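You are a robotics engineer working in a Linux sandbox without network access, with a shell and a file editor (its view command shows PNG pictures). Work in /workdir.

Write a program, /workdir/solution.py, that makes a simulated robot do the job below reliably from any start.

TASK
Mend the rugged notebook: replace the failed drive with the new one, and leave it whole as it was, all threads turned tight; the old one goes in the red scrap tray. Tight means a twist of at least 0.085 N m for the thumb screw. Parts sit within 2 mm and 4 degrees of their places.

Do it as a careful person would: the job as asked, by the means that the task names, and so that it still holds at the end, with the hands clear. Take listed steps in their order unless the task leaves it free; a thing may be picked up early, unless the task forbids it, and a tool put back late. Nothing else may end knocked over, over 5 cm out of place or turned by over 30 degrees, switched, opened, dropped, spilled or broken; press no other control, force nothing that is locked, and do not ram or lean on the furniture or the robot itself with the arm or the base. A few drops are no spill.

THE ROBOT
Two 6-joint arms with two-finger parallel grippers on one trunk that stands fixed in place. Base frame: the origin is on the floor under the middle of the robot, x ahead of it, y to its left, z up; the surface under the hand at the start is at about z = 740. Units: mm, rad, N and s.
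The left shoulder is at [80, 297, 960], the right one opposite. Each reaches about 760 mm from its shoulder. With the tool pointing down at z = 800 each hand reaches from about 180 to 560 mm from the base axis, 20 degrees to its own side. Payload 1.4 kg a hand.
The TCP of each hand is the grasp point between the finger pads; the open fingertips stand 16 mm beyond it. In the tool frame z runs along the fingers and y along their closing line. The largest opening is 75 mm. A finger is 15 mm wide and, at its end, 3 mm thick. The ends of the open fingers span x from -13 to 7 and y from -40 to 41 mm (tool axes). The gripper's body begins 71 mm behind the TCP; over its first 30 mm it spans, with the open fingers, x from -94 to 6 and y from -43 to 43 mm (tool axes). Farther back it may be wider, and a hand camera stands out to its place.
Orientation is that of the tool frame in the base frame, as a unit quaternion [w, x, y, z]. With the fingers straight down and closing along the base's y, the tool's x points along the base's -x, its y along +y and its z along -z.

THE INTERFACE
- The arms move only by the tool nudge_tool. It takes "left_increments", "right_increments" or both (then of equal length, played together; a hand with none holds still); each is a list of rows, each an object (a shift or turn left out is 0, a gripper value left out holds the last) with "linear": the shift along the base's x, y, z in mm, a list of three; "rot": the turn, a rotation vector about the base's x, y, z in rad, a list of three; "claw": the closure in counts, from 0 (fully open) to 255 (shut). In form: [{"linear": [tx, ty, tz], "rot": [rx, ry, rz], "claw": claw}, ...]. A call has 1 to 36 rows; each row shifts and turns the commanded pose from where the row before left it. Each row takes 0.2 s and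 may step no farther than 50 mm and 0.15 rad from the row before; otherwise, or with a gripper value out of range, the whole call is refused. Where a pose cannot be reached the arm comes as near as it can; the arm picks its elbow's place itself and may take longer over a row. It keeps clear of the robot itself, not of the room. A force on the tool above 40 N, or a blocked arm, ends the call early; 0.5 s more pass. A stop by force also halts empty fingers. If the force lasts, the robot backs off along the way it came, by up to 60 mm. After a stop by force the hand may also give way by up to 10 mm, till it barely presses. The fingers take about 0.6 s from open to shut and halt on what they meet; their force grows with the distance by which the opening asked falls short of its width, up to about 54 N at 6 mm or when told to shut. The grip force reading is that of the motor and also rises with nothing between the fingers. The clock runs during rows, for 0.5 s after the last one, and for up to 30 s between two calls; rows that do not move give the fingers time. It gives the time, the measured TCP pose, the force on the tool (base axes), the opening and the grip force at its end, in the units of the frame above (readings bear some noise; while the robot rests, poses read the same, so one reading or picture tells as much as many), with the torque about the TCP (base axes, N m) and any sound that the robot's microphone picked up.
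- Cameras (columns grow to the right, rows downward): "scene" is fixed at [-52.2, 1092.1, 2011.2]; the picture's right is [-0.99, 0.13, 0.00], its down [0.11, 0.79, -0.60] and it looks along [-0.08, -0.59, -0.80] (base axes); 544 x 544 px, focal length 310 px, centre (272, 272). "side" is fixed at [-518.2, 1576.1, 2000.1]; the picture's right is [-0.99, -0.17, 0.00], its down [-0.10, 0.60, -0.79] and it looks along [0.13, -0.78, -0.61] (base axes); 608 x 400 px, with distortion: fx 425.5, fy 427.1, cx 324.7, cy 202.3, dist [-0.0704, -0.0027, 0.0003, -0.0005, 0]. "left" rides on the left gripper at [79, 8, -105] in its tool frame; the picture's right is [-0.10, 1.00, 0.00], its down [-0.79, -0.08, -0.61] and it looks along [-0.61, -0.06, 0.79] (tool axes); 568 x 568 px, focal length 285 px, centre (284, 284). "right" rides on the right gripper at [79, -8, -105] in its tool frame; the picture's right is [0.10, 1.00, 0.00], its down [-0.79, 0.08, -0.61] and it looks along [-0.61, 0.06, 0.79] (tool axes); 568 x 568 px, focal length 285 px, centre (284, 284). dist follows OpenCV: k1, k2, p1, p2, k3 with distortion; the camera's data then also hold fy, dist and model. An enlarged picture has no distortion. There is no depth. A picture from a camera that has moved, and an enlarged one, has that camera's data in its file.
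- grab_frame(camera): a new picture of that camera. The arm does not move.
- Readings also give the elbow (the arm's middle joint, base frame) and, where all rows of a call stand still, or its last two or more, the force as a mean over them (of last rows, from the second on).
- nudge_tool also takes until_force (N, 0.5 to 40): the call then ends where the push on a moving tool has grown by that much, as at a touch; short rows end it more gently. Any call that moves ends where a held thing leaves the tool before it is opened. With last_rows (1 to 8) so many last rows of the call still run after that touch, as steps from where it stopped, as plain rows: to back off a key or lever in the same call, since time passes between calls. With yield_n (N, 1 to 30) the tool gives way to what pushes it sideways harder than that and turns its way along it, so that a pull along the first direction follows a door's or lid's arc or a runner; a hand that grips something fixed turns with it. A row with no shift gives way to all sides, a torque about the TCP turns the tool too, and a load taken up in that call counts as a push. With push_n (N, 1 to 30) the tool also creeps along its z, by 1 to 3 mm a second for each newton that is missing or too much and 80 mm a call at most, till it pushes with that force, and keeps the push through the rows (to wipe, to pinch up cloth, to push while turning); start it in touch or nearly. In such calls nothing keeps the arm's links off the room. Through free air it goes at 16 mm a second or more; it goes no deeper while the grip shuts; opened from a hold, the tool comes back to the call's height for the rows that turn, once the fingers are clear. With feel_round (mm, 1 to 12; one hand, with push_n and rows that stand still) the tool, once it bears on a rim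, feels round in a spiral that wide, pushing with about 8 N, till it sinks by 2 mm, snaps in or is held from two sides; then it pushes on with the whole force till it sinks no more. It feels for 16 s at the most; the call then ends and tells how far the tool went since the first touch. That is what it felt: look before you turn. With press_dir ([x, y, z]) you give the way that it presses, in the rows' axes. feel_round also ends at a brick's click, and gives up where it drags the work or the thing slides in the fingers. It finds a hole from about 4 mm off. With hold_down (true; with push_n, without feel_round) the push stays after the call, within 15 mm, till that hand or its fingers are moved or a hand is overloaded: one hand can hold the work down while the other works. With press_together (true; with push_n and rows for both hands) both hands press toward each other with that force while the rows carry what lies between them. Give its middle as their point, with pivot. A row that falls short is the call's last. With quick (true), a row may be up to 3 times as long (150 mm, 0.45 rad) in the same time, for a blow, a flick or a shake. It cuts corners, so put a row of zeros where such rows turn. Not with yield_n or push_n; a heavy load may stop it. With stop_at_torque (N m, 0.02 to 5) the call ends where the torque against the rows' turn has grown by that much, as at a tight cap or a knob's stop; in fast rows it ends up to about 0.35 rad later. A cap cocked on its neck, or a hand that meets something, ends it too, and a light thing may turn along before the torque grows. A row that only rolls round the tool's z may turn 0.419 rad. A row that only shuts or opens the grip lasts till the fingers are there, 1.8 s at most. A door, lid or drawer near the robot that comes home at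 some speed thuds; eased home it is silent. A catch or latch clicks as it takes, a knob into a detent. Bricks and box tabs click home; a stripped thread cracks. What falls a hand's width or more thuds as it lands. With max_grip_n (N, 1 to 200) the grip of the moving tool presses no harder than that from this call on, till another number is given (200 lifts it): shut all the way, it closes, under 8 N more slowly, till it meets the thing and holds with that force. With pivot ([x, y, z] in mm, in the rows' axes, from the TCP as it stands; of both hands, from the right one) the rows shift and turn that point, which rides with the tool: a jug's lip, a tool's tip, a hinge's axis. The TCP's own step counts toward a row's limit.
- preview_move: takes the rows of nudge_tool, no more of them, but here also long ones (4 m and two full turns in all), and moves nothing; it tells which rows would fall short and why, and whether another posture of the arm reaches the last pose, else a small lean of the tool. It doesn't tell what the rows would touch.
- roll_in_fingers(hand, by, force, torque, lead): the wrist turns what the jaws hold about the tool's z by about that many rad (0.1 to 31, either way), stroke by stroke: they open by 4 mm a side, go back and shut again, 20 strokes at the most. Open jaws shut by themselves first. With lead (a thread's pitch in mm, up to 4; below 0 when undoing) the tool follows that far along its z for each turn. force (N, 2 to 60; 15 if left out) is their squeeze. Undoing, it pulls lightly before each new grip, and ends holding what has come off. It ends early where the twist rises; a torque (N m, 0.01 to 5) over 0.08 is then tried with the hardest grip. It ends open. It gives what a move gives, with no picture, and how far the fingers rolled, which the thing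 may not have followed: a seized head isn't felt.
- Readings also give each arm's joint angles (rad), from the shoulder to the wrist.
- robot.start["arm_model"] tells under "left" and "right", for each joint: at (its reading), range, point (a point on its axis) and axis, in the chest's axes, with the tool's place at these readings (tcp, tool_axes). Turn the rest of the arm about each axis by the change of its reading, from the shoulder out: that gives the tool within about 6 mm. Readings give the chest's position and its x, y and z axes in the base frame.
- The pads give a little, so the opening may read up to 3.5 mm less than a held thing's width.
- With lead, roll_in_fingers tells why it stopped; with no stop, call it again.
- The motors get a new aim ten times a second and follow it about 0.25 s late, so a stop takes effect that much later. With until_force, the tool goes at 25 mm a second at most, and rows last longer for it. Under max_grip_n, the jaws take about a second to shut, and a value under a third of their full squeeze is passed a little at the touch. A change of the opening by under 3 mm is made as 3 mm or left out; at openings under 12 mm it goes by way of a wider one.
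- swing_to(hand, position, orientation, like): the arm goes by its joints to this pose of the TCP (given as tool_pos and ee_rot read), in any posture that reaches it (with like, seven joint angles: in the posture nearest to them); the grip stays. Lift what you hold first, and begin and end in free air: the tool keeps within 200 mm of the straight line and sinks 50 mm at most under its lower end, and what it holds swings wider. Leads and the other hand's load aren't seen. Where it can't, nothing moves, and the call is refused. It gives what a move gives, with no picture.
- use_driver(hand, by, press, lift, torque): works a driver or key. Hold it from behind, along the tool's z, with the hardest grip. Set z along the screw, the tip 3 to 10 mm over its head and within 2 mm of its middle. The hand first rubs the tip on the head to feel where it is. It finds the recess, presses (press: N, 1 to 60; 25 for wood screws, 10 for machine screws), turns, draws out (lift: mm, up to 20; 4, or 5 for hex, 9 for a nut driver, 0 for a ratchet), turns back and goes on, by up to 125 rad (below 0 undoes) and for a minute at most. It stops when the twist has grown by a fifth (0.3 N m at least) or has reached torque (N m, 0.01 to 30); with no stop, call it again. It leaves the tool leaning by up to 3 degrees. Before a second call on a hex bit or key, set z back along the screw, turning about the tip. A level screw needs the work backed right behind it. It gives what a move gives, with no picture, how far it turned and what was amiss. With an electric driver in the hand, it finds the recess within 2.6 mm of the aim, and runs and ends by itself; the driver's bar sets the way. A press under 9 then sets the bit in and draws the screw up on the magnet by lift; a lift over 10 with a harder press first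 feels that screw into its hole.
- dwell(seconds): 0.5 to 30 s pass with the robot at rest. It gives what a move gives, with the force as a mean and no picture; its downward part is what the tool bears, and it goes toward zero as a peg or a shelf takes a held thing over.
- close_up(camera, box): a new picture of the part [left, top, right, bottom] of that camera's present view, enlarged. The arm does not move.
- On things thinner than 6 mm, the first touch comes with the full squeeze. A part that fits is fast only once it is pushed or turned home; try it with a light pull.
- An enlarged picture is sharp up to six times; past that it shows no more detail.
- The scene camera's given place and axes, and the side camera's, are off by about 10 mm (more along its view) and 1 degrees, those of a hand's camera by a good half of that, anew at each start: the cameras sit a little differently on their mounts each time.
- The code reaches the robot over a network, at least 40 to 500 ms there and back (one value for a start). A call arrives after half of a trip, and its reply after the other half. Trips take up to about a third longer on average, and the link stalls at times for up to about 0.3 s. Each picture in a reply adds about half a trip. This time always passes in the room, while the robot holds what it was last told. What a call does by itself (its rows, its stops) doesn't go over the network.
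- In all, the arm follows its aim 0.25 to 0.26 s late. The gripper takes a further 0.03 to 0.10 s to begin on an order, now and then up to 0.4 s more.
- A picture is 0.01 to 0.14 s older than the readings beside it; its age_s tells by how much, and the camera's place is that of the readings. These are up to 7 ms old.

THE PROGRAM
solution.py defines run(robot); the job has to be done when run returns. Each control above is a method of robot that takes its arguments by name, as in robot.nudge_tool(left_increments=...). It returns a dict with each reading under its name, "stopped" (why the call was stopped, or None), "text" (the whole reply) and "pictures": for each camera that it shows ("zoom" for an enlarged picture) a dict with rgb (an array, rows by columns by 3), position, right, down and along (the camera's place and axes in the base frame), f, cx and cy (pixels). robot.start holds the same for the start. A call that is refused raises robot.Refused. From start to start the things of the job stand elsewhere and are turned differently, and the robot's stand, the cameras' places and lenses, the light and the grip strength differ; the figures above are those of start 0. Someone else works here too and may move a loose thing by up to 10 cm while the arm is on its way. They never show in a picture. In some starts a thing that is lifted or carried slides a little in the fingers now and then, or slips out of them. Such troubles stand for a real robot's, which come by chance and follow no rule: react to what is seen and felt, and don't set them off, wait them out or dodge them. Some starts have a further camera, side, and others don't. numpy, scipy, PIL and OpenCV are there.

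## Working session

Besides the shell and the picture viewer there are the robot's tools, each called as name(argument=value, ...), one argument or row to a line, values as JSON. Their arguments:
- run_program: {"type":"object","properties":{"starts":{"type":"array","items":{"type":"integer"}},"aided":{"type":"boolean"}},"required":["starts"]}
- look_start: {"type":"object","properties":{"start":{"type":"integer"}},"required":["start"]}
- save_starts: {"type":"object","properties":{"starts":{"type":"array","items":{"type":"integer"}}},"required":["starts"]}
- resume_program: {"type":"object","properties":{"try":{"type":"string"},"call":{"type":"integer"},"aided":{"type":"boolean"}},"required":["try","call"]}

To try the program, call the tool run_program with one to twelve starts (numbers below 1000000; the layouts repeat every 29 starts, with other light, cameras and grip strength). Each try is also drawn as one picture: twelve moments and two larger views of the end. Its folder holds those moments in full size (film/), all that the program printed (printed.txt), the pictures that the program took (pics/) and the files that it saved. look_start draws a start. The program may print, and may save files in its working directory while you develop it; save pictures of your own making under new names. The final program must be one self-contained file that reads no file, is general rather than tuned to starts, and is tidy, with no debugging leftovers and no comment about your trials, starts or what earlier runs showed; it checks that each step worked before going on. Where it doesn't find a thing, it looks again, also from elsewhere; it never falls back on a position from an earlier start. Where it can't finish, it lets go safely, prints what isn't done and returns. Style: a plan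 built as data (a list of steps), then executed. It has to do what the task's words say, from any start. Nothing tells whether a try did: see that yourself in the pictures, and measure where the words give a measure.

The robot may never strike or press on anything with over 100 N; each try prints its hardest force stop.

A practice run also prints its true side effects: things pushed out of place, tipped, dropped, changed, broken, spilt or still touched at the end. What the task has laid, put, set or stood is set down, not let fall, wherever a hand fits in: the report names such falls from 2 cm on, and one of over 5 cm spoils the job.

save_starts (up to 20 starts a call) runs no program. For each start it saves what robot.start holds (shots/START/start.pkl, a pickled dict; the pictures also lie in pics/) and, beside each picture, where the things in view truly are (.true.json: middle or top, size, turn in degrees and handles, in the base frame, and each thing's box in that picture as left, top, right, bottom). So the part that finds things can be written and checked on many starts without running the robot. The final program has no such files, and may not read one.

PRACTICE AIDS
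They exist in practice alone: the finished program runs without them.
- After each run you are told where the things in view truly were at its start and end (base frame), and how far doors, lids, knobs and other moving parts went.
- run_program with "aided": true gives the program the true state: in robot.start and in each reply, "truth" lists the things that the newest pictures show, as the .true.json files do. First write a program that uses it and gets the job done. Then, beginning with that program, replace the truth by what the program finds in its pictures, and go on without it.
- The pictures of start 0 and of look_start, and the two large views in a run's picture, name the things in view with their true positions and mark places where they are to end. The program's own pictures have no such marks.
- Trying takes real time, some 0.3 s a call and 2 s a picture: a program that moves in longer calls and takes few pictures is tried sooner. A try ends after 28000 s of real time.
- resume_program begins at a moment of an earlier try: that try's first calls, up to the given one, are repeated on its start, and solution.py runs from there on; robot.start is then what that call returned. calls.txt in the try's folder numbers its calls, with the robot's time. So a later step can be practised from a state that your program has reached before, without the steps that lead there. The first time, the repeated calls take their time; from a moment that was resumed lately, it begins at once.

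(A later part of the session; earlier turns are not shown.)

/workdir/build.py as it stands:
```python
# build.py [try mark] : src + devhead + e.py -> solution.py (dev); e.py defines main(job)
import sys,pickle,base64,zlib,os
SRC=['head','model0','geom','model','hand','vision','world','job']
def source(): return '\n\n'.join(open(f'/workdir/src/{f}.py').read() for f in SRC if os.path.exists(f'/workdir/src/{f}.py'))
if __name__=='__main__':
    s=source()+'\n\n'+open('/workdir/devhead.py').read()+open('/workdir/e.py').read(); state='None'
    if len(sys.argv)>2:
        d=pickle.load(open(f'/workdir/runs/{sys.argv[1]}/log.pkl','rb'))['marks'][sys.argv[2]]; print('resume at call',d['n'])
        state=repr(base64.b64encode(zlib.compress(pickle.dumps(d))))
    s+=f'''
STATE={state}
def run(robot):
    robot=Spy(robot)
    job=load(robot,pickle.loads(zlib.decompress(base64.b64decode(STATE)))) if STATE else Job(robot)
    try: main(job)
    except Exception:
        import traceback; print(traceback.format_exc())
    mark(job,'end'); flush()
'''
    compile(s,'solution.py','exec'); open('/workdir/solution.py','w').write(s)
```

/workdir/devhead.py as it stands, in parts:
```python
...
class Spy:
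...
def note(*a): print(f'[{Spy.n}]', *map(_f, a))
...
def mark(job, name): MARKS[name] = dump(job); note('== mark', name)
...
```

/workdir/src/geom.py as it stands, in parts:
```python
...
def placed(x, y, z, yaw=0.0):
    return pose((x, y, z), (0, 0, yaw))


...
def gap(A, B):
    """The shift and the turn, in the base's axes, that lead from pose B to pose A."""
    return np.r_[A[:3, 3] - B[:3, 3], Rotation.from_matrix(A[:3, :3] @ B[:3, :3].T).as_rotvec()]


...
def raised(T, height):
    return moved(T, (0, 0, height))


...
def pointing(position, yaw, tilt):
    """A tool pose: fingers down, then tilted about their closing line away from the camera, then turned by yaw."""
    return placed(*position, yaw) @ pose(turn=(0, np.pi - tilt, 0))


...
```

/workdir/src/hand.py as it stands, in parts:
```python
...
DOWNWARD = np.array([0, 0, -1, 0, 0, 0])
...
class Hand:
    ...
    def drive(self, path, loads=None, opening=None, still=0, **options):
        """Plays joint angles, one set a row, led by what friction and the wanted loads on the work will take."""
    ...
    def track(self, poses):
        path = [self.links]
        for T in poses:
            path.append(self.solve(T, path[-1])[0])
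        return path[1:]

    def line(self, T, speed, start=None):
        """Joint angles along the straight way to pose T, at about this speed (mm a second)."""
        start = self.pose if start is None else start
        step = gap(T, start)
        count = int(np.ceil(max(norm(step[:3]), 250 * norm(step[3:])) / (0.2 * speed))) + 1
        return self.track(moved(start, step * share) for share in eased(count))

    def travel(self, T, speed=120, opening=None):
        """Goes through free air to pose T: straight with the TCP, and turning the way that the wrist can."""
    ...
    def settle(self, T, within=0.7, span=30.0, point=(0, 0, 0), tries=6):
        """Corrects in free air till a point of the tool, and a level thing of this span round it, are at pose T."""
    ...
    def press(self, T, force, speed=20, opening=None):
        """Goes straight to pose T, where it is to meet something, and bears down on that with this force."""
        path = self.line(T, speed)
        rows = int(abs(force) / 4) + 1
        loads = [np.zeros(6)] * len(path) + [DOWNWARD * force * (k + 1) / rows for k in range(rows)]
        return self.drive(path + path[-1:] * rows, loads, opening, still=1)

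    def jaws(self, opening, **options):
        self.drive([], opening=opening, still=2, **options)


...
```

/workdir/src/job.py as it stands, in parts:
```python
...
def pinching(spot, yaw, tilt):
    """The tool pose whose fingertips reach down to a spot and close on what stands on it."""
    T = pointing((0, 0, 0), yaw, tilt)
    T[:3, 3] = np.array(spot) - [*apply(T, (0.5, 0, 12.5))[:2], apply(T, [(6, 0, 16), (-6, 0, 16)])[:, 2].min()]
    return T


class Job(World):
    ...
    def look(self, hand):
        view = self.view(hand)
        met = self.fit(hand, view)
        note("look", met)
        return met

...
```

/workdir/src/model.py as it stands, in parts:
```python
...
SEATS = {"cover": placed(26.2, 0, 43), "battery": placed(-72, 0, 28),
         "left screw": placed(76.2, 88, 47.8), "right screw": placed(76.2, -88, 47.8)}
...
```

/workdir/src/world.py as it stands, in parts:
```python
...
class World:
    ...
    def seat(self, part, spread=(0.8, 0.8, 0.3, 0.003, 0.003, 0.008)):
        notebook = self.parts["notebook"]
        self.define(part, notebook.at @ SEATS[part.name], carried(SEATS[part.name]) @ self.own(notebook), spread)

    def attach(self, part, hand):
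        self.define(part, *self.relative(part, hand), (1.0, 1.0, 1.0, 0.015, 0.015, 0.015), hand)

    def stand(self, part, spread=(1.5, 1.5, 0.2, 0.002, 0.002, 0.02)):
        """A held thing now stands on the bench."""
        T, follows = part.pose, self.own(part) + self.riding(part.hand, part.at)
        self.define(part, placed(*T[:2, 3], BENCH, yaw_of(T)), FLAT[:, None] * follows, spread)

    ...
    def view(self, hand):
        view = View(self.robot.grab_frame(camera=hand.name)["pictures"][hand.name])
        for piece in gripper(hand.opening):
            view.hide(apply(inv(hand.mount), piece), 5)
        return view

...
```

```bash
cd /workdir && cat src/vision.py src/world.py src/job.py e.py
```

```text
# ---------------------------------------------------------------- seeing: models of boxes fitted to a picture's edges

SIDE_SHADE = 0.6    # how light a side is beside a top
EDGE_RISE = 0.09    # the least relative rise that counts as an edge
PIXEL_DOUBT = 2.0


class View:
    """A picture of a hand camera: its lens, its pixels, and what the gripper hides."""

    def __init__(self, picture):
        self.f, self.centre = picture["f"], np.array([picture["cx"], picture["cy"]]) - 0.5
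        self.rgb = cv2.GaussianBlur(np.asarray(picture["rgb"], np.float32), (0, 0), 0.7)
        self.size = np.array(self.rgb.shape[1::-1])
        self.hidden = np.zeros(self.rgb.shape[:2], np.uint8)

    def pixels(self, points):
        return points[..., :2] / np.maximum(points[..., 2:], 1) * self.f + self.centre

    def rays(self, pixels):
        return np.concatenate([(pixels - self.centre) / self.f, np.ones_like(pixels[..., :1])], -1)

    @cached_property
    def slope(self):
        """Which way each colour rises at each pixel; about as long at faint edges as at strong ones."""
        smooth = np.log(cv2.GaussianBlur(self.rgb, (0, 0), 1.3) + 12)
        slope = np.stack([cv2.Sobel(smooth, cv2.CV_32F, 1, 0), cv2.Sobel(smooth, cv2.CV_32F, 0, 1)], -1) / 8
        slope[self.hidden > 0], slope[[0, -1]], slope[:, [0, -1]] = 0, 0, 0
        return slope / (np.sqrt((slope ** 2).sum((2, 3), keepdims=True)) + 0.045)

    def hide(self, points, margin=4):
        hull = cv2.convexHull(np.clip(self.pixels(points), -5000, 5000).astype(np.int32))
        cv2.fillConvexPoly(self.hidden, hull, 1)
        cv2.polylines(self.hidden, [hull], True, 1, 2 * margin)

    def shows(self, pixels, margin=4):
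        inside = ((pixels > margin) & (pixels < self.size - 1 - margin)).all(-1)
        at = np.clip(pixels, 0, self.size - 1).astype(int)
        return inside & (self.hidden[at[..., 1], at[..., 0]] == 0)

    def colours(self, pixels):
        at = [pixels[..., 1], pixels[..., 0]]
        return np.stack([map_coordinates(self.rgb[..., k], at, order=1, mode="nearest") for k in range(3)], -1)


def cast(rays, scene):
    """Depth and colour of what each ray from the camera meets first. scene: pairs of solids and their pose."""
    depth, colour = np.full(len(rays), 1e5), np.full((len(rays), 3), np.nan)
    for solids, T in scene:
        origin, ways = -T[:3, 3] @ T[:3, :3], T[:3, :3].T @ rays.T + 1e-9
        for solid in solids:
            a, b = (solid[0:6:2] - origin)[:, None] / ways, (solid[1:6:2] - origin)[:, None] / ways
            enter, leave = np.minimum(a, b), np.maximum(a, b)
            if solid[9] == ROUND:
                off, square = origin[:2] - (solid[0:4:2] + solid[1:4:2]) / 2, (ways[:2] ** 2).sum(0)
                nearest = -off @ ways[:2] / square
                half = np.sqrt(np.maximum(nearest ** 2 - (off @ off - (solid[1] - solid[0]) ** 2 / 4) / square, 0))
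                enter[:2], leave[:2] = nearest - half, nearest + half
            near = enter.max(0)
            hit = np.flatnonzero((near < leave.min(0)) & (near > 0) & (near < depth))
            depth[hit] = near[hit]
            colour[hit] = solid[6:9] * np.where(enter[2, hit] == near[hit], 1, SIDE_SHADE)[:, None]
    return depth, colour


def edge_points(solids, spacing=3.0):
    """Rows of points along the solids' sharp edges: the place, the edge's direction and the solid's number."""
    rows = []
    for number, solid in enumerate(solids):
        span, lines = solid[:6].reshape(3, 2), []
        if solid[9] == ROUND:
            radius = (solid[1] - solid[0]) / 2
            angles = np.linspace(0, 2 * np.pi, int(12 * radius / spacing), endpoint=False)
            out = np.c_[np.cos(angles), np.sin(angles), 0 * angles]
            lines = [np.c_[[*span[:2].mean(1), z] + radius * out, np.cross((0, 0, 1), out)] for z in span[2]]
        for axis in range(3 * int(solid[9] == SHARP)):
            (low, high), one, two = span[axis], (axis + 1) % 3, (axis + 2) % 3
            count = max(int((high - low) / spacing), 2)
            for u, v in product(span[one], span[two]) if high - low >= 3 else ():
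                lines.append(np.zeros((count, 6)))
                lines[-1][:, [one, two, 3 + axis]] = u, v, 1
                lines[-1][:, axis] = np.linspace(low, high, 2 * count + 1)[1::2]
        rows += [np.c_[line, np.full(len(line), number)] for line in lines if np.ptp(span[2]) > 0.6 or line[0, 2] == span[2, 1]]
    return np.concatenate(rows + [np.empty((0, 7))])


class Edges:
    """The edge points of a thing that a picture should show, with the change of colour across each."""

    def __init__(self, view, rows, T, scene):
        self.view, self.points, self.ways, self.owners = view, rows[:, :3], rows[:, 3:6], rows[:, 6]
        at = apply(T, self.points)
        self.keep((at[:, 2] > 20) & view.shows(view.pixels(at)))
        at, pixels, across = self.project(T)
        offsets = np.array([-2.0, -0.1, 0.1, 2.0])[:, None, None]
        depth, colour = cast(view.rays(pixels + offsets * across).reshape(-1, 3), scene)
        depth, colour = depth.reshape(4, -1), np.log(colour.reshape(4, -1, 3))
        near, far = colour[2] - colour[1], colour[3] - colour[0]
        contrast = norm(near, axis=1)
        keep = (np.abs(depth[1:3].min(0) - at[:, 2]) < 0.7) & (contrast > 0.4) & (norm(far - near, axis=1) < 0.6 * contrast)
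        self.change = near[keep] / contrast[keep, None]
        self.keep(keep)

    def keep(self, which):
        self.points, self.ways, self.owners = self.points[which], self.ways[which], self.owners[which]

    def project(self, T):
        """The points in the camera's frame, their pixels, and the directions across their edges."""
        at = apply(T, self.points)
        pixels = self.view.pixels(at)
        along = self.view.pixels(at + self.ways @ T[:3, :3].T * 0.1) - pixels
        return at, pixels, along[:, ::-1] * [1, -1] / (norm(along, axis=1, keepdims=True) + 1e-9)

    def misses(self, T, reach):
        """How many pixels each point lies off the picture's edge (nan: none), and how a step of T would change that."""
        at, pixels, across = self.project(T)
        steps = np.arange(-reach - 1.5, reach + 1.51, 0.5)
        spots, along = pixels[:, None] + steps[:, None] * across[:, None], across[:, None, ::-1] * [1, -1]
        profile = sum(self.view.colours(spots + k * along) for k in (-1.5, 0, 1.5)) / 3
        rise = ((profile[:, 3:] - profile[:, :-3]) / (profile.mean(1, keepdims=True) + 12) * self.change[:, None]).sum(2)
        steps = (steps[3:] - 0.75)[1:-1]
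        before, peak, after = rise[:, :-2], rise[:, 1:-1], rise[:, 2:]
        merit = np.where((peak >= before) & (peak > after) & (peak > EDGE_RISE),
                         np.minimum(peak, 0.5) * np.exp(-0.5 * (steps / reach) ** 2), 0)
        best = np.arange(len(pixels)), merit.argmax(1)
        fraction = 0.25 * (before[best] - after[best]) / np.minimum(before[best] + after[best] - 2 * peak[best], -1e-9)
        miss = np.where((merit[best] > 0) & self.view.shows(pixels, 2), steps[best[1]] + fraction, np.nan)
        return miss, self.slopes(T)

    def slopes(self, T):
        at, _, across = self.project(T)
        pull = np.c_[across, -(across * at[:, :2]).sum(1) / at[:, 2]] * self.view.f / at[:, 2:] @ T[:3, :3]
        return np.hstack([pull, np.cross(self.points, pull)])

    def search(self, T, doubt):
        """The step of pose T, within its doubt, at which the edges meet those of the picture best."""
        some = slice(None, None, max(len(self.points) // 200, 1))
        wanted = self.change[some, :, None] * self.project(T)[2][some, None, :]
        chance, root = np.random.default_rng(0), np.linalg.cholesky(doubt + 1e-10 * np.eye(6))
        best = np.zeros((1, 6))
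        for width, kept in ((1.2, 20), (0.5, 10), (0.25, 5), (0.1, 1)):
            tried = np.r_[best, best[chance.integers(len(best), size=1200)] + width * chance.normal(size=(1200, 6))]
            steps = tried @ root.T
            points = self.points[some] @ Rotation.from_rotvec(steps[:, 3:]).as_matrix().transpose(0, 2, 1) + steps[:, None, :3]
            at = np.clip(np.round(self.view.pixels(apply(T, points))), 0, self.view.size - 1).astype(int)
            score = (np.maximum((self.view.slope[at[..., 1], at[..., 0]] * wanted).sum((2, 3)), 0) ** 2).mean(1)
            best = tried[np.argsort(0.001 * (tried ** 2).sum(1) - score)[:kept]]
        return root @ best[0]


def match(view, T, boxes):
    """Likely places (score, pose) of a thing standing on the bench, from a picture whose camera is at pose T."""
    cell = np.clip(np.ptp(boxes[:, :4]) / 45, 2, 5)
    middle, radius = T[:3, 3] + 120 * T[:3, 2], int(np.abs(boxes[:, :4]).max() * 1.3 / cell) + 3
    xs, ys = (middle[k] + np.arange(-420, 420, cell) for k in (0, 1))
    top = np.median(boxes[:, 5])
    points = apply(inv(T), np.dstack([*np.meshgrid(xs, ys), np.full((len(ys), len(xs)), BENCH + top)]))
    pixels = view.pixels(points)
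    seen = view.shows(pixels, 1) & (points[..., 2] > 20)
    picture = np.log(cv2.remap(view.rgb, pixels.astype(np.float32), None, cv2.INTER_LINEAR) + 20)
    sketch, inside = np.full((2 * radius + 1, 2 * radius + 1, 3), MAT, np.float32), np.zeros((2 * radius + 1,) * 2, np.float32)
    for box in boxes[np.argsort(boxes[:, 5], kind="stable")]:
        x0, x1, y0, y1 = np.round(box[:4] / cell + radius + 0.5).astype(int)
        sketch[y0:y1, x0:x1], inside[y0:y1, x0:x1] = box[6:9], 1
    sketch, inside = np.log(cv2.GaussianBlur(sketch, (0, 0), 0.8) + 20), cv2.dilate(inside, np.ones((7, 7)))
    layers = [seen.astype(np.float32), *(picture[..., k] * seen for k in range(3)), (picture ** 2).sum(2) * seen]
    spectra, found = [fft.rfft2(layer) for layer in layers], []
    for yaw in np.radians(np.arange(-180, 180, 6)):
        turn = cv2.getRotationMatrix2D((radius, radius), -np.degrees(yaw), 1)
        mask, shape = (cv2.warpAffine(image, turn, inside.shape, borderMode=cv2.BORDER_REPLICATE) for image in (inside, sketch))
        kernels = [np.conj(fft.rfft2(kernel, seen.shape)) for kernel in
                   (mask, *(shape[..., k] * mask for k in range(3)), (shape ** 2).sum(2) * mask)]

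        def total(*pairs):
            return fft.irfft2(sum(spectra[a] * kernels[b] for a, b in pairs), seen.shape)

        count = np.maximum(total((0, 0)), 1)
        ours, theirs = (np.array([total(pair[::way]) for pair in ((1, 0), (2, 0), (3, 0))]) for way in (1, -1))
        shared = total((1, 1), (2, 2), (3, 3)) - (ours * theirs).sum(0) / count
        spreads = (total((4, 0)) - (ours ** 2).sum(0) / count) + (total((0, 4)) - (theirs ** 2).sum(0) / count)
        score = 2 * shared / (spreads + 0.02 * mask.sum()) * np.minimum(count / mask.sum() / 0.7, 1)
        row, column = np.unravel_index(score.argmax(), score.shape)
        found.append((score.max(), placed(xs[(column + radius) % len(xs)], ys[(row + radius) % len(ys)], BENCH, yaw)))
    return sorted(found, key=lambda pair: -pair[0])


def fingertips(view):
    """The pixels of the two fingertips, which stand dark before a light ground; None if they don't."""
    grey = cv2.GaussianBlur(view.rgb.mean(2), (0, 0), 1.0)
    dark, light = np.percentile(grey[int(0.6 * len(grey)):], 15), np.percentile(grey[len(grey) // 3:len(grey) // 2], 70)
    count, labels, stats, _ = cv2.connectedComponentsWithStats((grey < (dark + light) / 2).astype(np.uint8))
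    rooted = [k for k in range(1, count) if stats[k, 1] + stats[k, 3] == len(grey) and stats[k, 4] > 2000]
    fingers = np.isin(labels, rooted)
    tops = np.where(fingers.any(0), fingers.argmax(0), len(grey))
    tips = []
    for _ in range(2):
        column = tops.argmin()
        row, reach = tops[column], int(view.f / 16)
        if not 8 < row < 0.7 * len(grey):
            return None
        left = max(column - reach // 3, 0)
        patch = grey[row - 4:row + 5, left:column + reach // 3]
        cover = np.clip((np.median(patch[0]) - patch) / (np.median(patch[0]) - patch.min()), 0, 1)
        cover[cover < 0.15] = 0
        tips.append([left + cover.sum(0) @ np.arange(cover.shape[1]) / cover.sum(), row + 4.5 - np.sort(cover.sum(0))[-3:].mean()])
        tops[max(column - 2 * reach, 0):column + 2 * reach] = len(grey)
    return np.array(sorted(tips))
# ---------------------------------------------------------------- what is known of the hands and the things

FLAT = np.array([1, 1, 0, 0, 0, 1])


class Part:
    def __init__(self, name, boxes, slot):
        self.name, self.boxes, self.rows, self.slot = name, boxes, edge_points(boxes), slot
        self.at, self.hand = None, None     # its pose: in the tool's frame while a hand holds it

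    @property
    def pose(self):
        return self.hand.pose @ self.at if self.hand else self.at


class World:
    """The hands' errors and the things' poses, with one joint doubt (covariance) that each picture narrows."""

    def __init__(self, robot):
        self.robot, self.hands = robot, [Hand(robot, "left"), Hand(robot, "right")]
        self.slots = {hand: slice(15 * k, 15 * k + 15) for k, hand in enumerate(self.hands)}
        self.parts = {name: Part(name, boxes, slice(30 + 6 * k, 36 + 6 * k)) for k, (name, boxes) in enumerate(SHAPES.items())}
        self.size = 30 + 6 * len(SHAPES)
        self.doubt = np.zeros((self.size, self.size))
        self.parts["bench"].at = placed(0, 0, BENCH)

    def own(self, part):
        return np.eye(self.size)[part.slot]

    def riding(self, hand, T):
        """How a frame at pose T in the tool's follows the errors."""
        return carried(T) @ hand.sway() @ np.eye(self.size)[self.slots[hand]]

    def relative(self, part, hand):
        """A thing's pose in the tool's frame, and how that follows the errors."""
        if part.hand:
            return part.at, self.own(part)
        T = inv(hand.pose) @ part.at
        return T, self.own(part) - self.riding(hand, T)

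    def age(self):
        for hand, slot in self.slots.items():
            self.doubt[slot, slot] += np.diag(hand.wander)
            hand.wander = np.zeros(15)

    def define(self, part, T, follows, spread, hand=None):
        """Gives a thing a new pose, whose error follows the others' and has a spread of its own."""
        self.age()
        change = np.eye(self.size)
        change[part.slot] = follows
        self.doubt = change @ self.doubt @ change.T
        self.doubt[part.slot, part.slot] += np.diag(np.square(spread))
        part.at, part.hand = T, hand

    def seat(self, part, spread=(0.8, 0.8, 0.3, 0.003, 0.003, 0.008)):
        notebook = self.parts["notebook"]
        self.define(part, notebook.at @ SEATS[part.name], carried(SEATS[part.name]) @ self.own(notebook), spread)

    def attach(self, part, hand):
        self.define(part, *self.relative(part, hand), (1.0, 1.0, 1.0, 0.015, 0.015, 0.015), hand)

    def stand(self, part, spread=(1.5, 1.5, 0.2, 0.002, 0.002, 0.02)):
        """A held thing now stands on the bench."""
        T, follows = part.pose, self.own(part) + self.riding(part.hand, part.at)
        self.define(part, placed(*T[:2, 3], BENCH, yaw_of(T)), FLAT[:, None] * follows, spread)

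    def shift(self, step):
        for hand, slot in self.slots.items():
            hand.error = hand.error + step[slot]
        for part in self.parts.values():
            if part.at is not None:
                part.at = stepped(part.at, step[part.slot])

    def snapshot(self):
        return self.doubt.copy(), [hand.error for hand in self.hands], [(part.at, part.hand) for part in self.parts.values()]

    def restore(self, snapshot):
        self.doubt = snapshot[0].copy()
        for hand, error in zip(self.hands, snapshot[1]):
            hand.error = error
        for part, (part.at, part.hand) in zip(self.parts.values(), snapshot[2]):
            pass

    # -- pictures

    def view(self, hand):
        view = View(self.robot.grab_frame(camera=hand.name)["pictures"][hand.name])
        for piece in gripper(hand.opening):
            view.hide(apply(inv(hand.mount), piece), 5)
        return view

    def outline(self, hand, view):
        """The edges that this hand's picture should show, thing by thing."""
        poses = {part: inv(hand.mount) @ self.relative(part, hand)[0]
                 for part in self.parts.values() if part.at is not None and part.hand in (None, hand)}
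        scene = [(part.boxes, T) for part, T in poses.items()]
        edges = {part: Edges(view, part.rows, T, scene) for part, T in poses.items()}
        return {part: these for part, these in edges.items() if len(these.points) >= 12}

    def fit(self, hand, view):
        """Fits hand and things to the picture; gives for each thing in view the share of its edges that are met."""
        self.age()
        total, unsure, camera = np.zeros(self.size), self.doubt, inv(hand.mount)
        for part, edges in sorted(self.outline(hand, view).items(), key=lambda pair: -len(pair[1].points)):
            T, follows = self.relative(part, hand)
            slopes, doubt = edges.slopes(camera @ T), follows @ unsure @ follows.T
            if np.sqrt((slopes @ doubt * slopes).sum(1).mean()) > 2:
                step = edges.search(camera @ T, doubt)
                knowledge = follows.T @ slopes.T @ slopes / len(slopes) * 10
                unsure = np.linalg.solve(np.eye(self.size) + unsure @ knowledge @ follows, unsure)
                self.shift(unsure @ knowledge @ step)
                total += unsure @ knowledge @ step
        for reaches in ((5, 4, 3), (2, 2)):
            outline = self.outline(hand, view)
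            if not outline:
                return {}
            for reach in reaches:
                misses, slopes = [], []
                for part, edges in outline.items():
                    T, follows = self.relative(part, hand)
                    miss, slope = edges.misses(camera @ T, reach)
                    misses.append(miss)
                    slopes.append(slope @ follows)
                found = np.isfinite(np.concatenate(misses))
                miss, slope, step = np.concatenate(misses)[found], np.concatenate(slopes)[found], np.zeros(self.size)
                for width in (reach, reach / 2, reach / 4):
                    weighted = slope.T / (1 + ((miss - slope @ step) / max(width, 0.5)) ** 2) ** 2 / PIXEL_DOUBT ** 2
                    doubt = np.linalg.solve(np.eye(self.size) + self.doubt @ weighted @ slope, self.doubt)
                    step = doubt @ weighted @ (miss + slope @ total) - total
                self.shift(step)
                total += step
        self.doubt = (doubt + doubt.T) / 2
        return {part: (np.abs(miss - slope @ step) < 1).mean() for part, miss, slope in zip(outline, misses, slopes)}

    def suppose(self, part, T, hand):
        """Puts a thing on the bench at pose T, as this hand's picture suggests: known beside the hand, not by itself."""
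        follows = FLAT[:, None] * self.riding(hand, inv(hand.pose) @ T)
        self.define(part, T, follows, (4, 4, 0.2, 0.002, 0.002, 0.05))
# ---------------------------------------------------------------- the skills

def pinching(spot, yaw, tilt):
    """The tool pose whose fingertips reach down to a spot and close on what stands on it."""
    T = pointing((0, 0, 0), yaw, tilt)
    T[:3, 3] = np.array(spot) - [*apply(T, (0.5, 0, 12.5))[:2], apply(T, [(6, 0, 16), (-6, 0, 16)])[:, 2].min()]
    return T


class Job(World):
    def calibrate(self, hand):
        """Finds how the camera truly sits on the gripper, from the fingertips before the wall."""
        hand.travel(pointing((380, 300 * hand.side, 1080), 0, 1.15), 200)
        rays, tips = [], []
        for opening in (25, OPEN):
            hand.jaws(opening)
            hand.drive([], still=2)
            view = View(self.robot.close_up(camera=hand.name, box=[150, 130, 430, 410])["pictures"]["zoom"])
            rays.append(view.rays(fingertips(view))[:, :2])
            tips.append([(6, side * (hand.opening / 2 + 1.57), 15.5) for side in (-1, 1)])

        def misses(step):
            at = apply(inv(moved(hand.mount, step)), np.concatenate(tips))
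            return np.r_[1400 * (at[:, :2] / at[:, 2:] - np.concatenate(rays)).ravel(), step[:3] / 6, step[3:] / 0.01]

        hand.mount = moved(hand.mount, least_squares(misses, np.zeros(6)).x)

    def find(self, part, hand, view):
        """Looks for a thing anywhere on the bench in this picture."""
        self.age()
        before, best = self.snapshot(), (0.5, None)
        guesses = []
        for score, T in match(view, hand.pose @ hand.mount, self.sketch(part)):
            if len(guesses) < 3 and all(norm(gap(T, other) * [1, 1, 1, 1, 1, 60]) > 25 for other in guesses):
                guesses.append(T)
                self.suppose(part, T, hand)
                if part.name == "notebook":
                    for name in ("cover", "battery"):
                        self.seat(self.parts[name])
                met = self.fit(hand, view)
                note("guess", part.name, score, T[:2, 3], yaw_of(T), met)
                best = max(best, (met.get(part, 0), self.snapshot()), key=lambda pair: pair[0])
                self.restore(before)
        self.restore(best[1] or before)
        return best[1] is not None

    def sketch(self, part):
        if part.name != "notebook":
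            return part.boxes
        lids = [SHAPES[name] + np.r_[np.repeat(SEATS[name][:3, 3], 2), np.zeros(4)] for name in ("cover", "battery")]
        return np.vstack([part.boxes, *lids])

    def look(self, hand):
        view = self.view(hand)
        met = self.fit(hand, view)
        note("look", met)
        return met

    # -- screws

    def stroke(self, hand, seat):
        """The tilt, and the yaws from and to, with which the hand turns a screw farthest in one stroke."""
        bearing, best = hand.bearing(seat) - yaw_of(seat), (0,)
        for tilt in (0.25, 0.35, 0.45, 0.55, 0.65, 0.72):
            ends = []
            for way in SIDES:
                q, end = None, None
                for yaw in bearing + way * np.arange(0, 1.55, 0.1):
                    q, miss = hand.solve(seat @ pinching((0, 0, 0), yaw, tilt), q)
                    if miss > 0.2:
                        break
                    end = yaw
                ends.append(end)
            if None not in ends:
                best = max(best, (ends[0] - ends[1] - 1.5 * tilt, tilt, ends[1], ends[0]))
        return best[1:]
DEG=np.array([1,1,1,57.3,57.3,57.3])
def truth(r,name): return [(t['centre'][2],t['yaw'],t['tilt']) for t in r.get('truth',[]) if t['name']==name][:1]
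def main(job):
    L,R=job.hands; P=job.parts
    G=lambda yaw,h=0: P['notebook'].at@pinching((76,88,47.8+h),yaw,.25)
    def arc(a,b,h0,h1,F=None,hop=0,step=.14,still=1,**kw):
        n=int(abs(a-b)/step)+1; return L.drive(L.track(G(a+(b-a)*s,h0+(h1-h0)*s+hop*np.sin(np.pi*s)**.5) for s in np.linspace(0,1,n+1)[1:]*.99999),None if F is None else [DOWNWARD*F]*n,still=still,**kw)
    yaw=lambda: yaw_of(inv(G(0))[:3,:3]@L.pose[:3,:3]) if 0 else np.arctan2(-L.pose[0,1],L.pose[1,1])-yaw_of(P['notebook'].at)
    y=1.4; h=1
    for thr,step in ((.05,.03),(.08,.03),(.11,.03),(.14,.03),(.18,.03),(.22,.03),(.3,.03),(3,.14),(3,.14)):
        L.jaws(26); arc(yaw(),1.2,h,h,hop=3); L.settle(G(1.2,h),1); L.jaws(0,max_grip_n=200); y0=yaw()
        s=arc(1.2,1.2-step*20,h,h,0,step=step,still=0,stop_at_torque=thr)
        job.view(L); note(thr,'turned',(y0-yaw())*57.3,L.torque[2],truth(Spy.log[-1][3],'thumb screw'))
```

View /workdir/start0/pics/000_left.png

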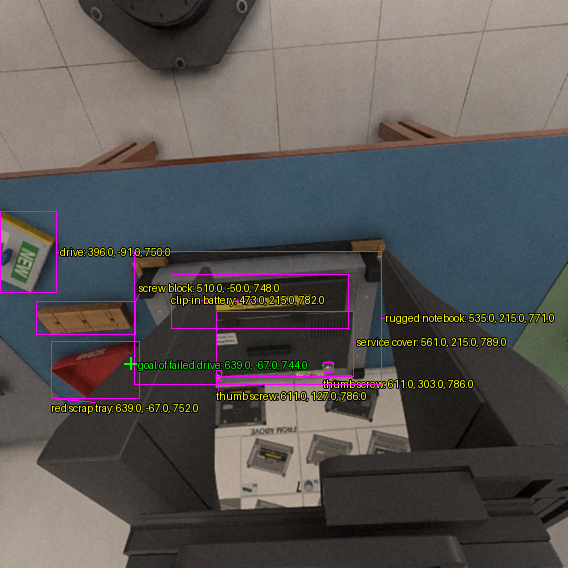

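```bash
cd /workdir && ls shots/1 shots/1/pics; cat shots/1/pics/000_scene.true.json | head -c 3500; echo; cat show.py; ls old runs; cat old/ba.py | head -120
```

```text
shots/1:
pics
start.pkl

shots/1/pics:
000_left.json
000_left.png
000_left.true.json
000_right.json
000_right.png
000_right.true.json
000_scene.json
000_scene.png
000_scene.true.json
000_side.json
000_side.png
000_side.true.json
{"time_s": 0.0, "things": [{"name": "service cover", "centre": [461.0, 165.0, 789.0], "size": [236.0, 122.0, 13.0], "yaw": -90.0, "tilt": 0, "foot_top_z": [783.0, 796.0], "box": [86, 209, 129, 242]}, {"name": "drive", "centre": [290.0, -130.0, 750.0], "size": [100.0, 70.0, 20.0], "yaw": -110.0, "tilt": 0, "foot_top_z": [740.0, 760.0], "box": [162, 202, 180, 216]}, {"name": "clip-in battery", "centre": [373.0, 165.0, 782.0], "size": [210.0, 72.0, 28.0], "yaw": -90.0, "tilt": 0, "foot_top_z": [768.0, 796.0], "box": [106, 221, 131, 245]}, {"name": "thumb screw", "centre": [511.0, 253.0, 786.0], "size": [14.0, 14.0, 17.0], "yaw": -90.0, "tilt": 0, "foot_top_z": [778.0, 795.0]}, {"name": "thumb screw", "centre": [511.0, 77.0, 786.0], "size": [14.0, 14.0, 17.0], "yaw": -90.0, "tilt": 0, "foot_top_z": [778.0, 795.0]}, {"name": "red scrap tray", "top": [548.0, -148.0, 744.0], "size": [140.0, 100.0], "yaw": -107.0}, {"name": "rugged notebook", "centre": [435.0, 165.0, 771.0], "size": [294.0, 218.0, 50.0], "yaw": -90.0, "tilt": 0, "foot_top_z": [746.0, 796.0], "box": [77, 204, 151, 255]}, {"name": "screw block", "centre": [410.0, -100.0, 748.0], "size": [120.0, 40.0, 16.0], "yaw": -90.0, "tilt": 0, "foot_top_z": [740.0, 756.0], "box": [143, 198, 163, 213]}, {"name": "steel thumb nut", "centre": [281.0, -365.0, 757.0], "size": [16.0, 16.0, 10.0], "yaw": 90.0, "tilt": 0, "foot_top_z": [752.0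, 762.0]}, {"name": "cooler clip", "centre": [329.0, -365.0, 762.0], "size": [13.0, 13.0, 34.0], "yaw": -90.0, "tilt": 0, "foot_top_z": [745.0, 779.0]}, {"name": "red scrap tray", "centre": [548.0, -148.0, 752.0], "size": [150.0, 110.0, 25.0], "yaw": -107.0, "tilt": 0, "foot_top_z": [740.0, 765.0], "box": [133, 184, 156, 204]}, {"name": "notebook leaflet", "centre": [678.0, 206.0, 873.0], "size": [420.0, 193.0, 265.0], "yaw": -90.0, "tilt": 0, "foot_top_z": [740.0, 1005.0], "box": [9, 160, 117, 254]}, {"name": "cooler clip", "centre": [329.0, -410.0, 762.0], "size": [13.0, 13.0, 34.0], "yaw": -90.0, "tilt": 0, "foot_top_z": [745.0, 779.0]}]}
# show.py run n1 n2 ... : overlays after fitting
exec(open("/workdir/dev.py").read())
run=sys.argv[1]; L=runlog(run); ims=[]
for n in map(int,sys.argv[2:]):
    job,hand,v=getview(run,abs(n),L)
    if n>0: print(n,_f(job.fit(hand,v)))
    im=overlay(job,hand,v,2,None if n>0 else [])[200:]; k=min(1,1700/1136/min(len(sys.argv)-2,3)); ims.append(cv2.resize(im,None,fx=k,fy=k,interpolation=cv2.INTER_AREA))
while len(ims)>3 and len(ims)%3: ims.append(ims[0]*0)
save(np.vstack([np.hstack(ims[i:i+3]) for i in range(0,len(ims),3)]))
old:
ba.py
dev.py
m1.py
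src1

runs:
003_start1
004_start1
005_start1
006_start1
007_start0
007_start1
007_start10
007_start13
007_start19
007_start2
007_start26
007_start4
008_start1
009_start0
009_start1
009_start19
010_start1
011_start1
012_start1
013_start1
014_start1
015_start1
016_start1
017_start1
018_start1
019_start1
020_start1
from dev import *
from types import SimpleNamespace as NS
def bundle(model,P,free,views,rounds=(4,3,2,2,1.5,1.5),prior=3.0,verbose=True):
    # model(NS)-> dict part->boxes ; views: list of dict(vs=[View,...] sharing one camera, parts={name: key}, ) ; poses dict key->T (part in camera)
    P=dict(P)
    for reach in rounds:
        B=model(NS(**P)); dB=[{n:b-B[n] for n,b in model(NS(**{**P,k:P[k]+1})).items()} for k in free]
        keys=[(i,k) for i,V in enumerate(views) for k in V['T']]; n=len(free)+6*len(keys); H=np.zeros((n,n)); g=np.zeros(n); tot=0;good=0
        for i,V in enumerate(views):
            V['sets']={}
            for vi,v in enumerate(V['vs']):
                k=v.f/285
                for key,names in V['parts'].items():
                    T=V['T'][key]; bx=np.vstack([B[a] for a in names]); others=[(np.vstack([B[a] for a in nn]),V['T'][kk]) for kk,nn in V['parts'].items() if kk!=key]
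                    pts,ways,own=visible_edges(v,bx,T,others,3/k)
                    V['sets'].setdefault(vi,[]).append((pts,ways,T))
                    if len(pts)==0: continue
                    px=v.pixels(apply(T,pts)); ac=normals(v,pts,ways,T); m=nearest_edges(v,px,ac,reach*k); ok=np.isfinite(m); tot+=len(m); good+=(np.abs(m[ok])<k*.5).sum()
                    pts,px,ac,m,own=pts[ok],px[ok],ac[ok],m[ok],own[ok]
                    lo,hi=bx[own,0:6:2],bx[own,1:6:2]; fr=(pts-lo)/np.maximum(hi-lo,1e-6)
                    Jm=np.zeros((len(m),n))
                    for j,d in enumerate(dB):
                        d=np.vstack([d[a] for a in names])[own]; dp=d[:,0:6:2]*(1-fr)+d[:,1:6:2]*fr
                        if np.any(dp): Jm[:,j]=((v.pixels(apply(T,pts+dp*1e-3))-px)*ac).sum(1)*1e3
                    o=len(free)+6*keys.index((i,key))
                    for j in range(6):
                        e=np.eye(6)[j]*1e-4; Jm[:,o+j]=((v.pixels(apply(T@pose(e[:3],e[3:]/100),pts))-px)*ac).sum(1)*1e4
                    w=1/(1+(m/(k*reach/3))**2)**2/k
                    H+=Jm.T*w@Jm; g+=Jm.T*w@m
        H+=np.diag(np.r_[np.full(len(free),1/prior**2),np.full(6*len(keys),.01)]); d=np.linalg.solve(H,g)
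        for j,k in enumerate(free): P[k]+=d[j]
        for j,(i,k) in enumerate(keys):
            e=d[len(free)+6*j:][:6]; views[i]['T'][k]=views[i]['T'][k]@pose(e[:3],e[3:]/100)
        if verbose: print('round',reach,good,tot,end='; ')
    sd=np.sqrt(np.diag(inv(H)))
    print(); print(' '.join(f'{k}={P[k]:.2f}({sd[j]:.1f})' for j,k in enumerate(free)))
    return P
def group(run,n,M,opening,margin=10):
    # picture n and the zooms that follow it
    fs=sorted(glob.glob(f'runs/{run}/pics/*.png')); i=[k for k,f in enumerate(fs) if os.path.basename(f).startswith(n+'_')][0]; L=[fs[i]]
    for f in fs[i+1:]:
        if 'zoom' not in f: break
        L.append(f)
    vs=[]
    for f in L:
        v=View(loadpic(f)); hide_gripper(v,M,opening,int(margin*v.f/285)); vs.append(v)
    return vs,campose(loadpic(L[0]))
```

```bash
cd /workdir && cat > e.py <<'EOF'
DEG=np.array([1,1,1,57.3,57.3,57.3])
def truth(r,name): return [(t['centre'],t['yaw'],t['tilt']) for t in r.get('truth',[]) if t['name']==name]
def last(): return Spy.log[-1][3]
def main(job):
    L,R=job.hands; P=job.parts; nb=P['notebook']
    note({p:(p.at is not None) for p in P.values()})
    L.travel(raised(L.pose,30),opening=50)
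    job.seat(P['right screw'])
    L.travel(nb.at@pinching((76,-88,47.8+30),-.45,.25),opening=50); job.look(L)
    tilt=.7; a,b=-.45-1.15,-.45+1.15
    G=lambda yaw,h=0: nb.at@pinching((76.2,-88,47.8+h),yaw,tilt)
    def arc(a,b,h0,h1,F=None,hop=0,step=.14,still=1,**kw):
        n=int(abs(a-b)/step)+1; return L.drive(L.track(G(a+(b-a)*s,h0+(h1-h0)*s+hop*np.sin(np.pi*s)**.5) for s in np.linspace(0,1,n+1)[1:]*.99999),None if F is None else [DOWNWARD*F]*n,still=still,**kw)
    L.travel(G(a,25),opening=40); job.look(L); L.settle(G(a,20),1.5); job.look(L)
    L.drive(L.line(G(a,1),30),opening=26,still=2)
    turned=0; h=lambda t:1+min(t*.7/2/np.pi,5)
    for k in range(20):
        if k: L.jaws(26); arc(b,a,h(turned),h(turned),hop=3)
        e=gap(L.pose,G(a,h(turned)))[:3]
        L.jaws(0,max_grip_n=200 if k==0 else 25); op=L.opening
        arc(a,b,h(turned),h(turned+b-a),0); turned+=b-a
        job.view(L)
        note(k,round(turned/2/np.pi,2),e,op,L.opening,L.force,L.torque[2],[t for t in truth(last(),'thumb screw') if t[0][1]<150])
    L.jaws(30); L.drive(L.line(raised(L.pose,25),40),still=2)
    L.travel(nb.at@pinching((76,-88,47.8+30),-.45,.25),opening=50); job.look(L)
    note(gap(P['right screw'].at,nb.at@SEATS['right screw']),truth(last(),'thumb screw'))
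EOF
python build.py 017_start1 end
```

```text
resume at call 157
```

resume_program(
  try="017_start1",
  call=157,
  aided=true,
)

```text
start 1: the program ran to its end; ended at 592 s after 110 calls; force stops 0; side effects: none; picture: runs/021_start1/film.png
truly, at the start (base frame, mm): service cover middle [461.0, 165.0, 789.0], turned -90.0 degrees; drive middle [290.0, -130.0, 750.0], turned -110.0 degrees; clip-in battery middle [373.0, 165.0, 782.0], turned -90.0 degrees; thumb screw middle [511.0, 253.0, 786.0], turned -90.0 degrees; thumb screw middle [511.0, 77.0, 786.0], turned -90.0 degrees; red scrap tray top [548.0, -148.0, 744.0], turned -107.0 degrees; rugged notebook middle [435.0, 165.0, 771.0], turned -90.0 degrees; screw block middle [410.0, -100.0, 748.0], turned -90.0 degrees; steel thumb nut middle [281.0, -365.0, 757.0], turned 90.0 degrees; cooler clip middle [329.0, -365.0, 762.0], turned -90.0 degrees; red scrap tray middle [548.0, -148.0, 752.0], turned -107.0 degrees; notebook leaflet middle [678.0, 206.0, 873.0], turned -90.0 degrees; cooler clip middle [329.0, -410.0, 762.0], turned -90.0 degrees
truly, at the end (base frame, mm): service cover middle [462.0, 165.0, 789.0], turned -90.0 degrees; drive middle [290.0, -130.0, 750.0], turned -110.0 degrees; clip-in battery middle [313.0, 466.0, 754.0], turned -81.0 degrees; thumb screw middle [512.0, 253.0, 791.0], turned -57.0 degrees; thumb screw middle [511.0, 76.0, 791.0], turned 17.0 degrees; red scrap tray top [548.0, -148.0, 744.0], turned -107.0 degrees; rugged notebook middle [435.0, 165.0, 771.0], turned -90.0 degrees; notebook leaflet middle [678.0, 206.0, 873.0], turned -90.0 degrees; screw block middle [410.0, -100.0, 748.0], turned -90.0 degrees; red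 scrap tray middle [548.0, -148.0, 752.0], turned -107.0 degrees; steel thumb nut middle [281.0, -365.0, 757.0], turned 90.0 degrees; cooler clip middle [329.0, -365.0, 762.0], turned -90.0 degrees; steel thumb nut middle [281.0, -411.0, 757.0], turned 90.0 degrees; cooler clip middle [329.0, -410.0, 762.0], turned -90.0 degrees; steel thumb nut middle [281.0, -457.0, 757.0], turned 90.0 degrees; parts block middle [305.0, -435.0, 746.0], turned -90.0 degrees
[157] bench:True notebook:True cover:True left screw:False right screw:False battery:True
[160] look notebook:0.88 cover:0.68 right screw:0.92
[162] look notebook:0.89 cover:0.74 right screw:0.57
[164] look notebook:0.84 cover:0.75 right screw:0.51
[168] 0 0.37 [-2.91  1.33  0.73] 12.40 12.40 [-2.5  3.   1.7] -0.03 [([511.0, 77.0, 787.0], 41.0, 0)]
[173] 1 0.73 [ 0.07 -1.73 -1.88] 12.60 12.60 [-2.7  3.6  0.8] -0.02 [([511.0, 77.0, 787.0], 173.0, 0)]
[178] 2 1.10 [ 0.66  1.15 -1.16] 12.80 12.60 [-3.7  3.3  0.2] -0.03 [([511.0, 77.0, 787.0], -57.0, 0)]
[183] 3 1.46 [-0.25  0.33 -0.13] 12.60 12.60 [-3.6  3.5 -0.2] -0.05 [([511.0, 77.0, 787.0], 76.0, 0)]
[188] 4 1.83 [ 0.29 -0.38 -1.31] 12.60 12.60 [-0.1  2.2  0.3] -0.03 [([511.0, 77.0, 788.0], -154.0, 0)]
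[193] 5 2.20 [-0.25 -0.34 -1.84] 12.80 12.80 [-2.7  3.4  0.1] 0.01 [([511.0, 77.0, 788.0], -23.0, 0)]
[198] 6 2.56 [-0.32  0.81  0.87] 12.80 12.60 [-2.9  3.3  0.5] -0.07 [([511.0, 77.0, 788.0], 110.0, 0)]
[203] 7 2.93 [ 0.58 -1.36 -0.47] 12.60 12.60 [-3.9  3.8  0.5] -0.06 [([511.0, 77.0, 788.0], -122.0, 0)]
[208] 8 3.29 [ 0.36  0.06 -1.3 ] 12.80 12.80 [-1.   2.7 -0.1] -0.02 [([511.0, 77.0, 789.0], 10.0, 0)]
[213] 9 3.66 [-0.43  0.7  -0.  ] 12.60 12.60 [-4.3  2.7  0.7] -0.05 [([511.0, 77.0, 789.0], 143.0, 0)]
[218] 10 4.03 [-0.11 -1.47 -1.07] 12.80 12.60 [-2.8  3.1  0.1] -0.07 [([511.0, 77.0, 789.0], -87.0, 0)]
[223] 11 4.39 [-0.63  0.81 -0.83] 12.60 12.60 [-4.1  3.9  0.1] -0.05 [([511.0, 77.0, 790.0], 45.0, 0)]
[228] 12 4.76 [ 0.49 -0.45 -0.15] 12.60 12.60 [-3.6  3.5  1.3] -0.03 [([511.0, 77.0, 790.0], 176.0, 0)]
[233] 13 5.12 [-1.46 -0.35 -0.4 ] 12.80 12.80 [-1.6  2.7  0.1] -0.05 [([511.0, 77.0, 790.0], -53.0, 0)]
[238] 14 5.49 [ 0.99  0.89 -1.07] 12.60 12.60 [-2.6  3.8  0.6] -0.04 [([511.0, 77.0, 790.0], 81.0, 0)]
[243] 15 5.86 [ 0.48  0.1  -0.87] 12.60 12.60 [-2.   3.5  0.3] -0.05 [([511.0, 77.0, 791.0], -150.0, 0)]
[248] 16 6.22 [-0.25 -0.96 -0.27] 12.80 12.80 [-2.9  3.6  0.5] 0.00 [([511.0, 77.0, 791.0], -19.0, 1)]
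[253] 17 6.59 [0.68 0.48 1.15] 12.60 12.60 [-6.4  5.5  1. ] -0.06 [([511.0, 77.0, 791.0], 114.0, 1)]
[258] 18 6.96 [-1.03 -0.06 -0.2 ] 12.60 12.60 [-3.5  4.1  1.4] -0.05 [([511.0, 77.0, 791.0], -119.0, 1)]
[263] 19 7.32 [ 0.62 -1.08 -0.97] 12.60 12.60 [-2.9  3.9  0.6] -0.06 [([511.0, 76.0, 791.0], 17.0, 1)]
[267] look notebook:0.89 cover:0.63 right screw:0.22
[267] [ 0.14 -0.18  0.12  0.    0.   -0.  ] [([512.0, 253.0, 791.0], -57.0, 0), ([511.0, 76.0, 791.0], 17.0, 0)]
[267] == mark end
```

```bash
cd /workdir && cat > e.py <<'EOF'
DEG=np.array([1,1,1,57.3,57.3,57.3])
def truth(r,name): return [(t['centre'],t['yaw'],t['tilt']) for t in r.get('truth',[]) if t['name']==name]
def last(): return Spy.log[-1][3]
def main(job):
    L,R=job.hands; P=job.parts; nb=P['notebook']; C=P['cover']
    P['right screw'].at=None
    G=lambda h=0: C.at@pinching((0,0,5.8+h),-np.pi/2,.25)
    L.travel(G(70),opening=60); job.look(L)
    L.travel(G(25),opening=40); job.look(L); L.settle(G(15),1); job.look(L)
    L.drive(L.line(G(0),30),still=2); note(gap(L.pose,G(0))*DEG,L.force)
    L.jaws(0,max_grip_n=200); job.look(L); note(L.opening,L.force); job.attach(C,L)
    mark(job,'gripped')
    T=L.pose
    for h in (4,8,14,25,60):
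        L.drive(L.line(raised(T,h),20),still=2); job.look(L); note(h,gap(L.pose,T)*DEG,L.force,truth(last(),'service cover'),truth(last(),'thumb screw'))
    job.robot.grab_frame(camera='side')
    park=nb.at@placed(26,300,0)
    want=lambda h: raised(park,h)@inv(C.at)
    L.travel(want(100)); job.look(L)
    L.travel(want(15),60); job.look(L); note(truth(last(),'service cover'),truth(last(),'thumb screw'))
    L.press(want(0),2); job.look(L); note(L.force,truth(last(),'service cover'),truth(last(),'thumb screw'))
    L.jaws(40); job.stand(C); L.drive(L.line(raised(L.pose,50),50),still=2); job.look(L); note(truth(last(),'service cover'),truth(last(),'thumb screw'))
    mark(job,'open')
    for pos,yaw,tilt in (((0,0,170),0,.25),((26,-55,110),0,.25),((26,-55,110),-1.5,.25),((26,-55,110),1.0,.25),((26,0,80),0,.25),((26,-100,80),0,.25),((26,-40,70),-1.5,.25),((26,0,70),1.2,.25)):
        L.travel(nb.at@pointing(pos,yaw,tilt),opening=75); job.look(L)
        job.robot.close_up(camera='left',box=[140,120,430,410])
    for t in last()['truth']: note(t)
EOF
python build.py 021_start1 end
```

```text
resume at call 267
```

resume_program(
  try="021_start1",
  call=267,
  aided=true,
)

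```text
start 1: the program ran to its end; ended at 670 s after 54 calls; force stops 0; side effects: none; picture: runs/022_start1/film.png
truly, at the start (base frame, mm): service cover middle [461.0, 165.0, 789.0], turned -90.0 degrees; drive middle [290.0, -130.0, 750.0], turned -110.0 degrees; clip-in battery middle [373.0, 165.0, 782.0], turned -90.0 degrees; thumb screw middle [511.0, 253.0, 786.0], turned -90.0 degrees; thumb screw middle [511.0, 77.0, 786.0], turned -90.0 degrees; red scrap tray top [548.0, -148.0, 744.0], turned -107.0 degrees; rugged notebook middle [435.0, 165.0, 771.0], turned -90.0 degrees; screw block middle [410.0, -100.0, 748.0], turned -90.0 degrees; steel thumb nut middle [281.0, -365.0, 757.0], turned 90.0 degrees; cooler clip middle [329.0, -365.0, 762.0], turned -90.0 degrees; red scrap tray middle [548.0, -148.0, 752.0], turned -107.0 degrees; notebook leaflet middle [678.0, 206.0, 873.0], turned -90.0 degrees; cooler clip middle [329.0, -410.0, 762.0], turned -90.0 degrees
truly, at the end (base frame, mm): steel caddy middle [461.0, 119.0, 771.0], turned -90.0 degrees; service cover middle [463.0, 464.0, 746.0], turned -91.0 degrees; drive middle [290.0, -130.0, 750.0], turned -110.0 degrees; clip-in battery middle [313.0, 466.0, 754.0], turned -81.0 degrees; thumb screw middle [461.0, 173.0, 773.0], turned -90.0 degrees; thumb screw middle [512.0, 555.0, 747.0], turned -37.0 degrees; thumb screw middle [516.0, 378.0, 747.0], turned 14.0 degrees; failed drive middle [461.0, 105.0, 771.0], turned -90.0 degrees; red scrap tray top [548.0, -148.0, 744.0], turned -107.0 degrees; rugged notebook middle [435.0, 165.0, 771.0], turned -90.0 degrees; notebook leaflet middle [678.0, 206.0, 873.0], turned -90.0 degrees; steel thumb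 nut middle [281.0, -365.0, 757.0], turned 90.0 degrees; cooler clip middle [329.0, -365.0, 762.0], turned -90.0 degrees; steel thumb nut middle [281.0, -411.0, 757.0], turned 90.0 degrees; cooler clip middle [329.0, -410.0, 762.0], turned -90.0 degrees; screw block middle [410.0, -100.0, 748.0], turned -90.0 degrees

[294] look cover:0.52 battery:0.41
[294] [-2.3 -1.1  2.7] [([463.0, 464.0, 746.0], -90.0, 0)] [([516.0, 378.0, 747.0], 14.0, 37)]
[297] look notebook:0.95 cover:0.88 battery:0.58
[297] [([463.0, 464.0, 746.0], -91.0, 0)] [([461.0, 173.0, 773.0], -90.0, 0), ([516.0, 378.0, 747.0], 14.0, 37)]
[297] == mark open
[299] look notebook:0.52 cover:0.73
[302] look notebook:0.52
[305] look notebook:0.68
[308] look notebook:0.56 battery:0.61
[311] look notebook:0.52
[314] look notebook:0.52
[317] look notebook:0.81
[320] look notebook:0.58 cover:0.92 battery:0.85
[321] name:steel caddy centre:[461.0, 119.0, 771.0] size:[126.0, 77.0, 21.0] yaw:-90.00 tilt:0 foot_top_z:[761.0, 782.0]
[321] name:service cover centre:[463.0, 464.0, 746.0] size:[236.0, 122.0, 13.0] yaw:-91.00 tilt:0 foot_top_z:[740.0, 753.0]
[321] name:drive centre:[290.0, -130.0, 750.0] size:[100.0, 70.0, 20.0] yaw:-110.00 tilt:0 foot_top_z:[740.0, 760.0]
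[321] name:clip-in battery centre:[313.0, 466.0, 754.0] size:[210.0, 72.0, 28.0] yaw:-81.00 tilt:0 foot_top_z:[740.0, 768.0]
[321] name:thumb screw centre:[461.0, 173.0, 773.0] size:[14.0, 14.0, 17.0] yaw:-90.00 tilt:0 foot_top_z:[765.0, 782.0]
[321] name:thumb screw centre:[512.0, 555.0, 747.0] size:[14.0, 14.0, 17.0] yaw:-37.00 tilt:37 foot_top_z:[736.0, 759.0]
[321] name:thumb screw centre:[516.0, 378.0, 747.0] size:[14.0, 14.0, 17.0] yaw:14.00 tilt:37 foot_top_z:[736.0, 759.0]
[321] name:failed drive centre:[461.0, 105.0, 771.0] size:[100.0, 70.0, 20.0] yaw:-90.00 tilt:0 foot_top_z:[761.0, 781.0]
[321] name:red scrap tray top:[548.0, -148.0, 744.0] size:[140.0, 100.0] yaw:-107.00
[321] name:rugged notebook centre:[435.0, 165.0, 771.0] size:[294.0, 218.0, 50.0] yaw:-90.00 tilt:0 foot_top_z:[746.0, 796.0]
[321] name:notebook leaflet centre:[678.0, 206.0, 873.0] size:[420.0, 193.0, 265.0] yaw:-90.00 tilt:0 foot_top_z:[740.0, 1005.0]
[321] name:steel thumb nut centre:[281.0, -365.0, 757.0] size:[16.0, 16.0, 10.0] yaw:90.00 tilt:0 foot_top_z:[752.0, 762.0]
[321] name:cooler clip centre:[329.0, -365.0, 762.0] size:[13.0, 13.0, 34.0] yaw:-90.00 tilt:0 foot_top_z:[745.0, 779.0]
[321] name:steel thumb nut centre:[281.0, -411.0, 757.0] size:[16.0, 16.0, 10.0] yaw:90.00 tilt:0 foot_top_z:[752.0, 762.0]
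[321] name:cooler clip centre:[329.0, -410.0, 762.0] size:[13.0, 13.0, 34.0] yaw:-90.00 tilt:0 foot_top_z:[745.0, 779.0]
[321] name:screw block centre:[410.0, -100.0, 748.0] size:[120.0, 40.0, 16.0] yaw:-90.00 tilt:0 foot_top_z:[740.0, 756.0]
[321] == mark end
```

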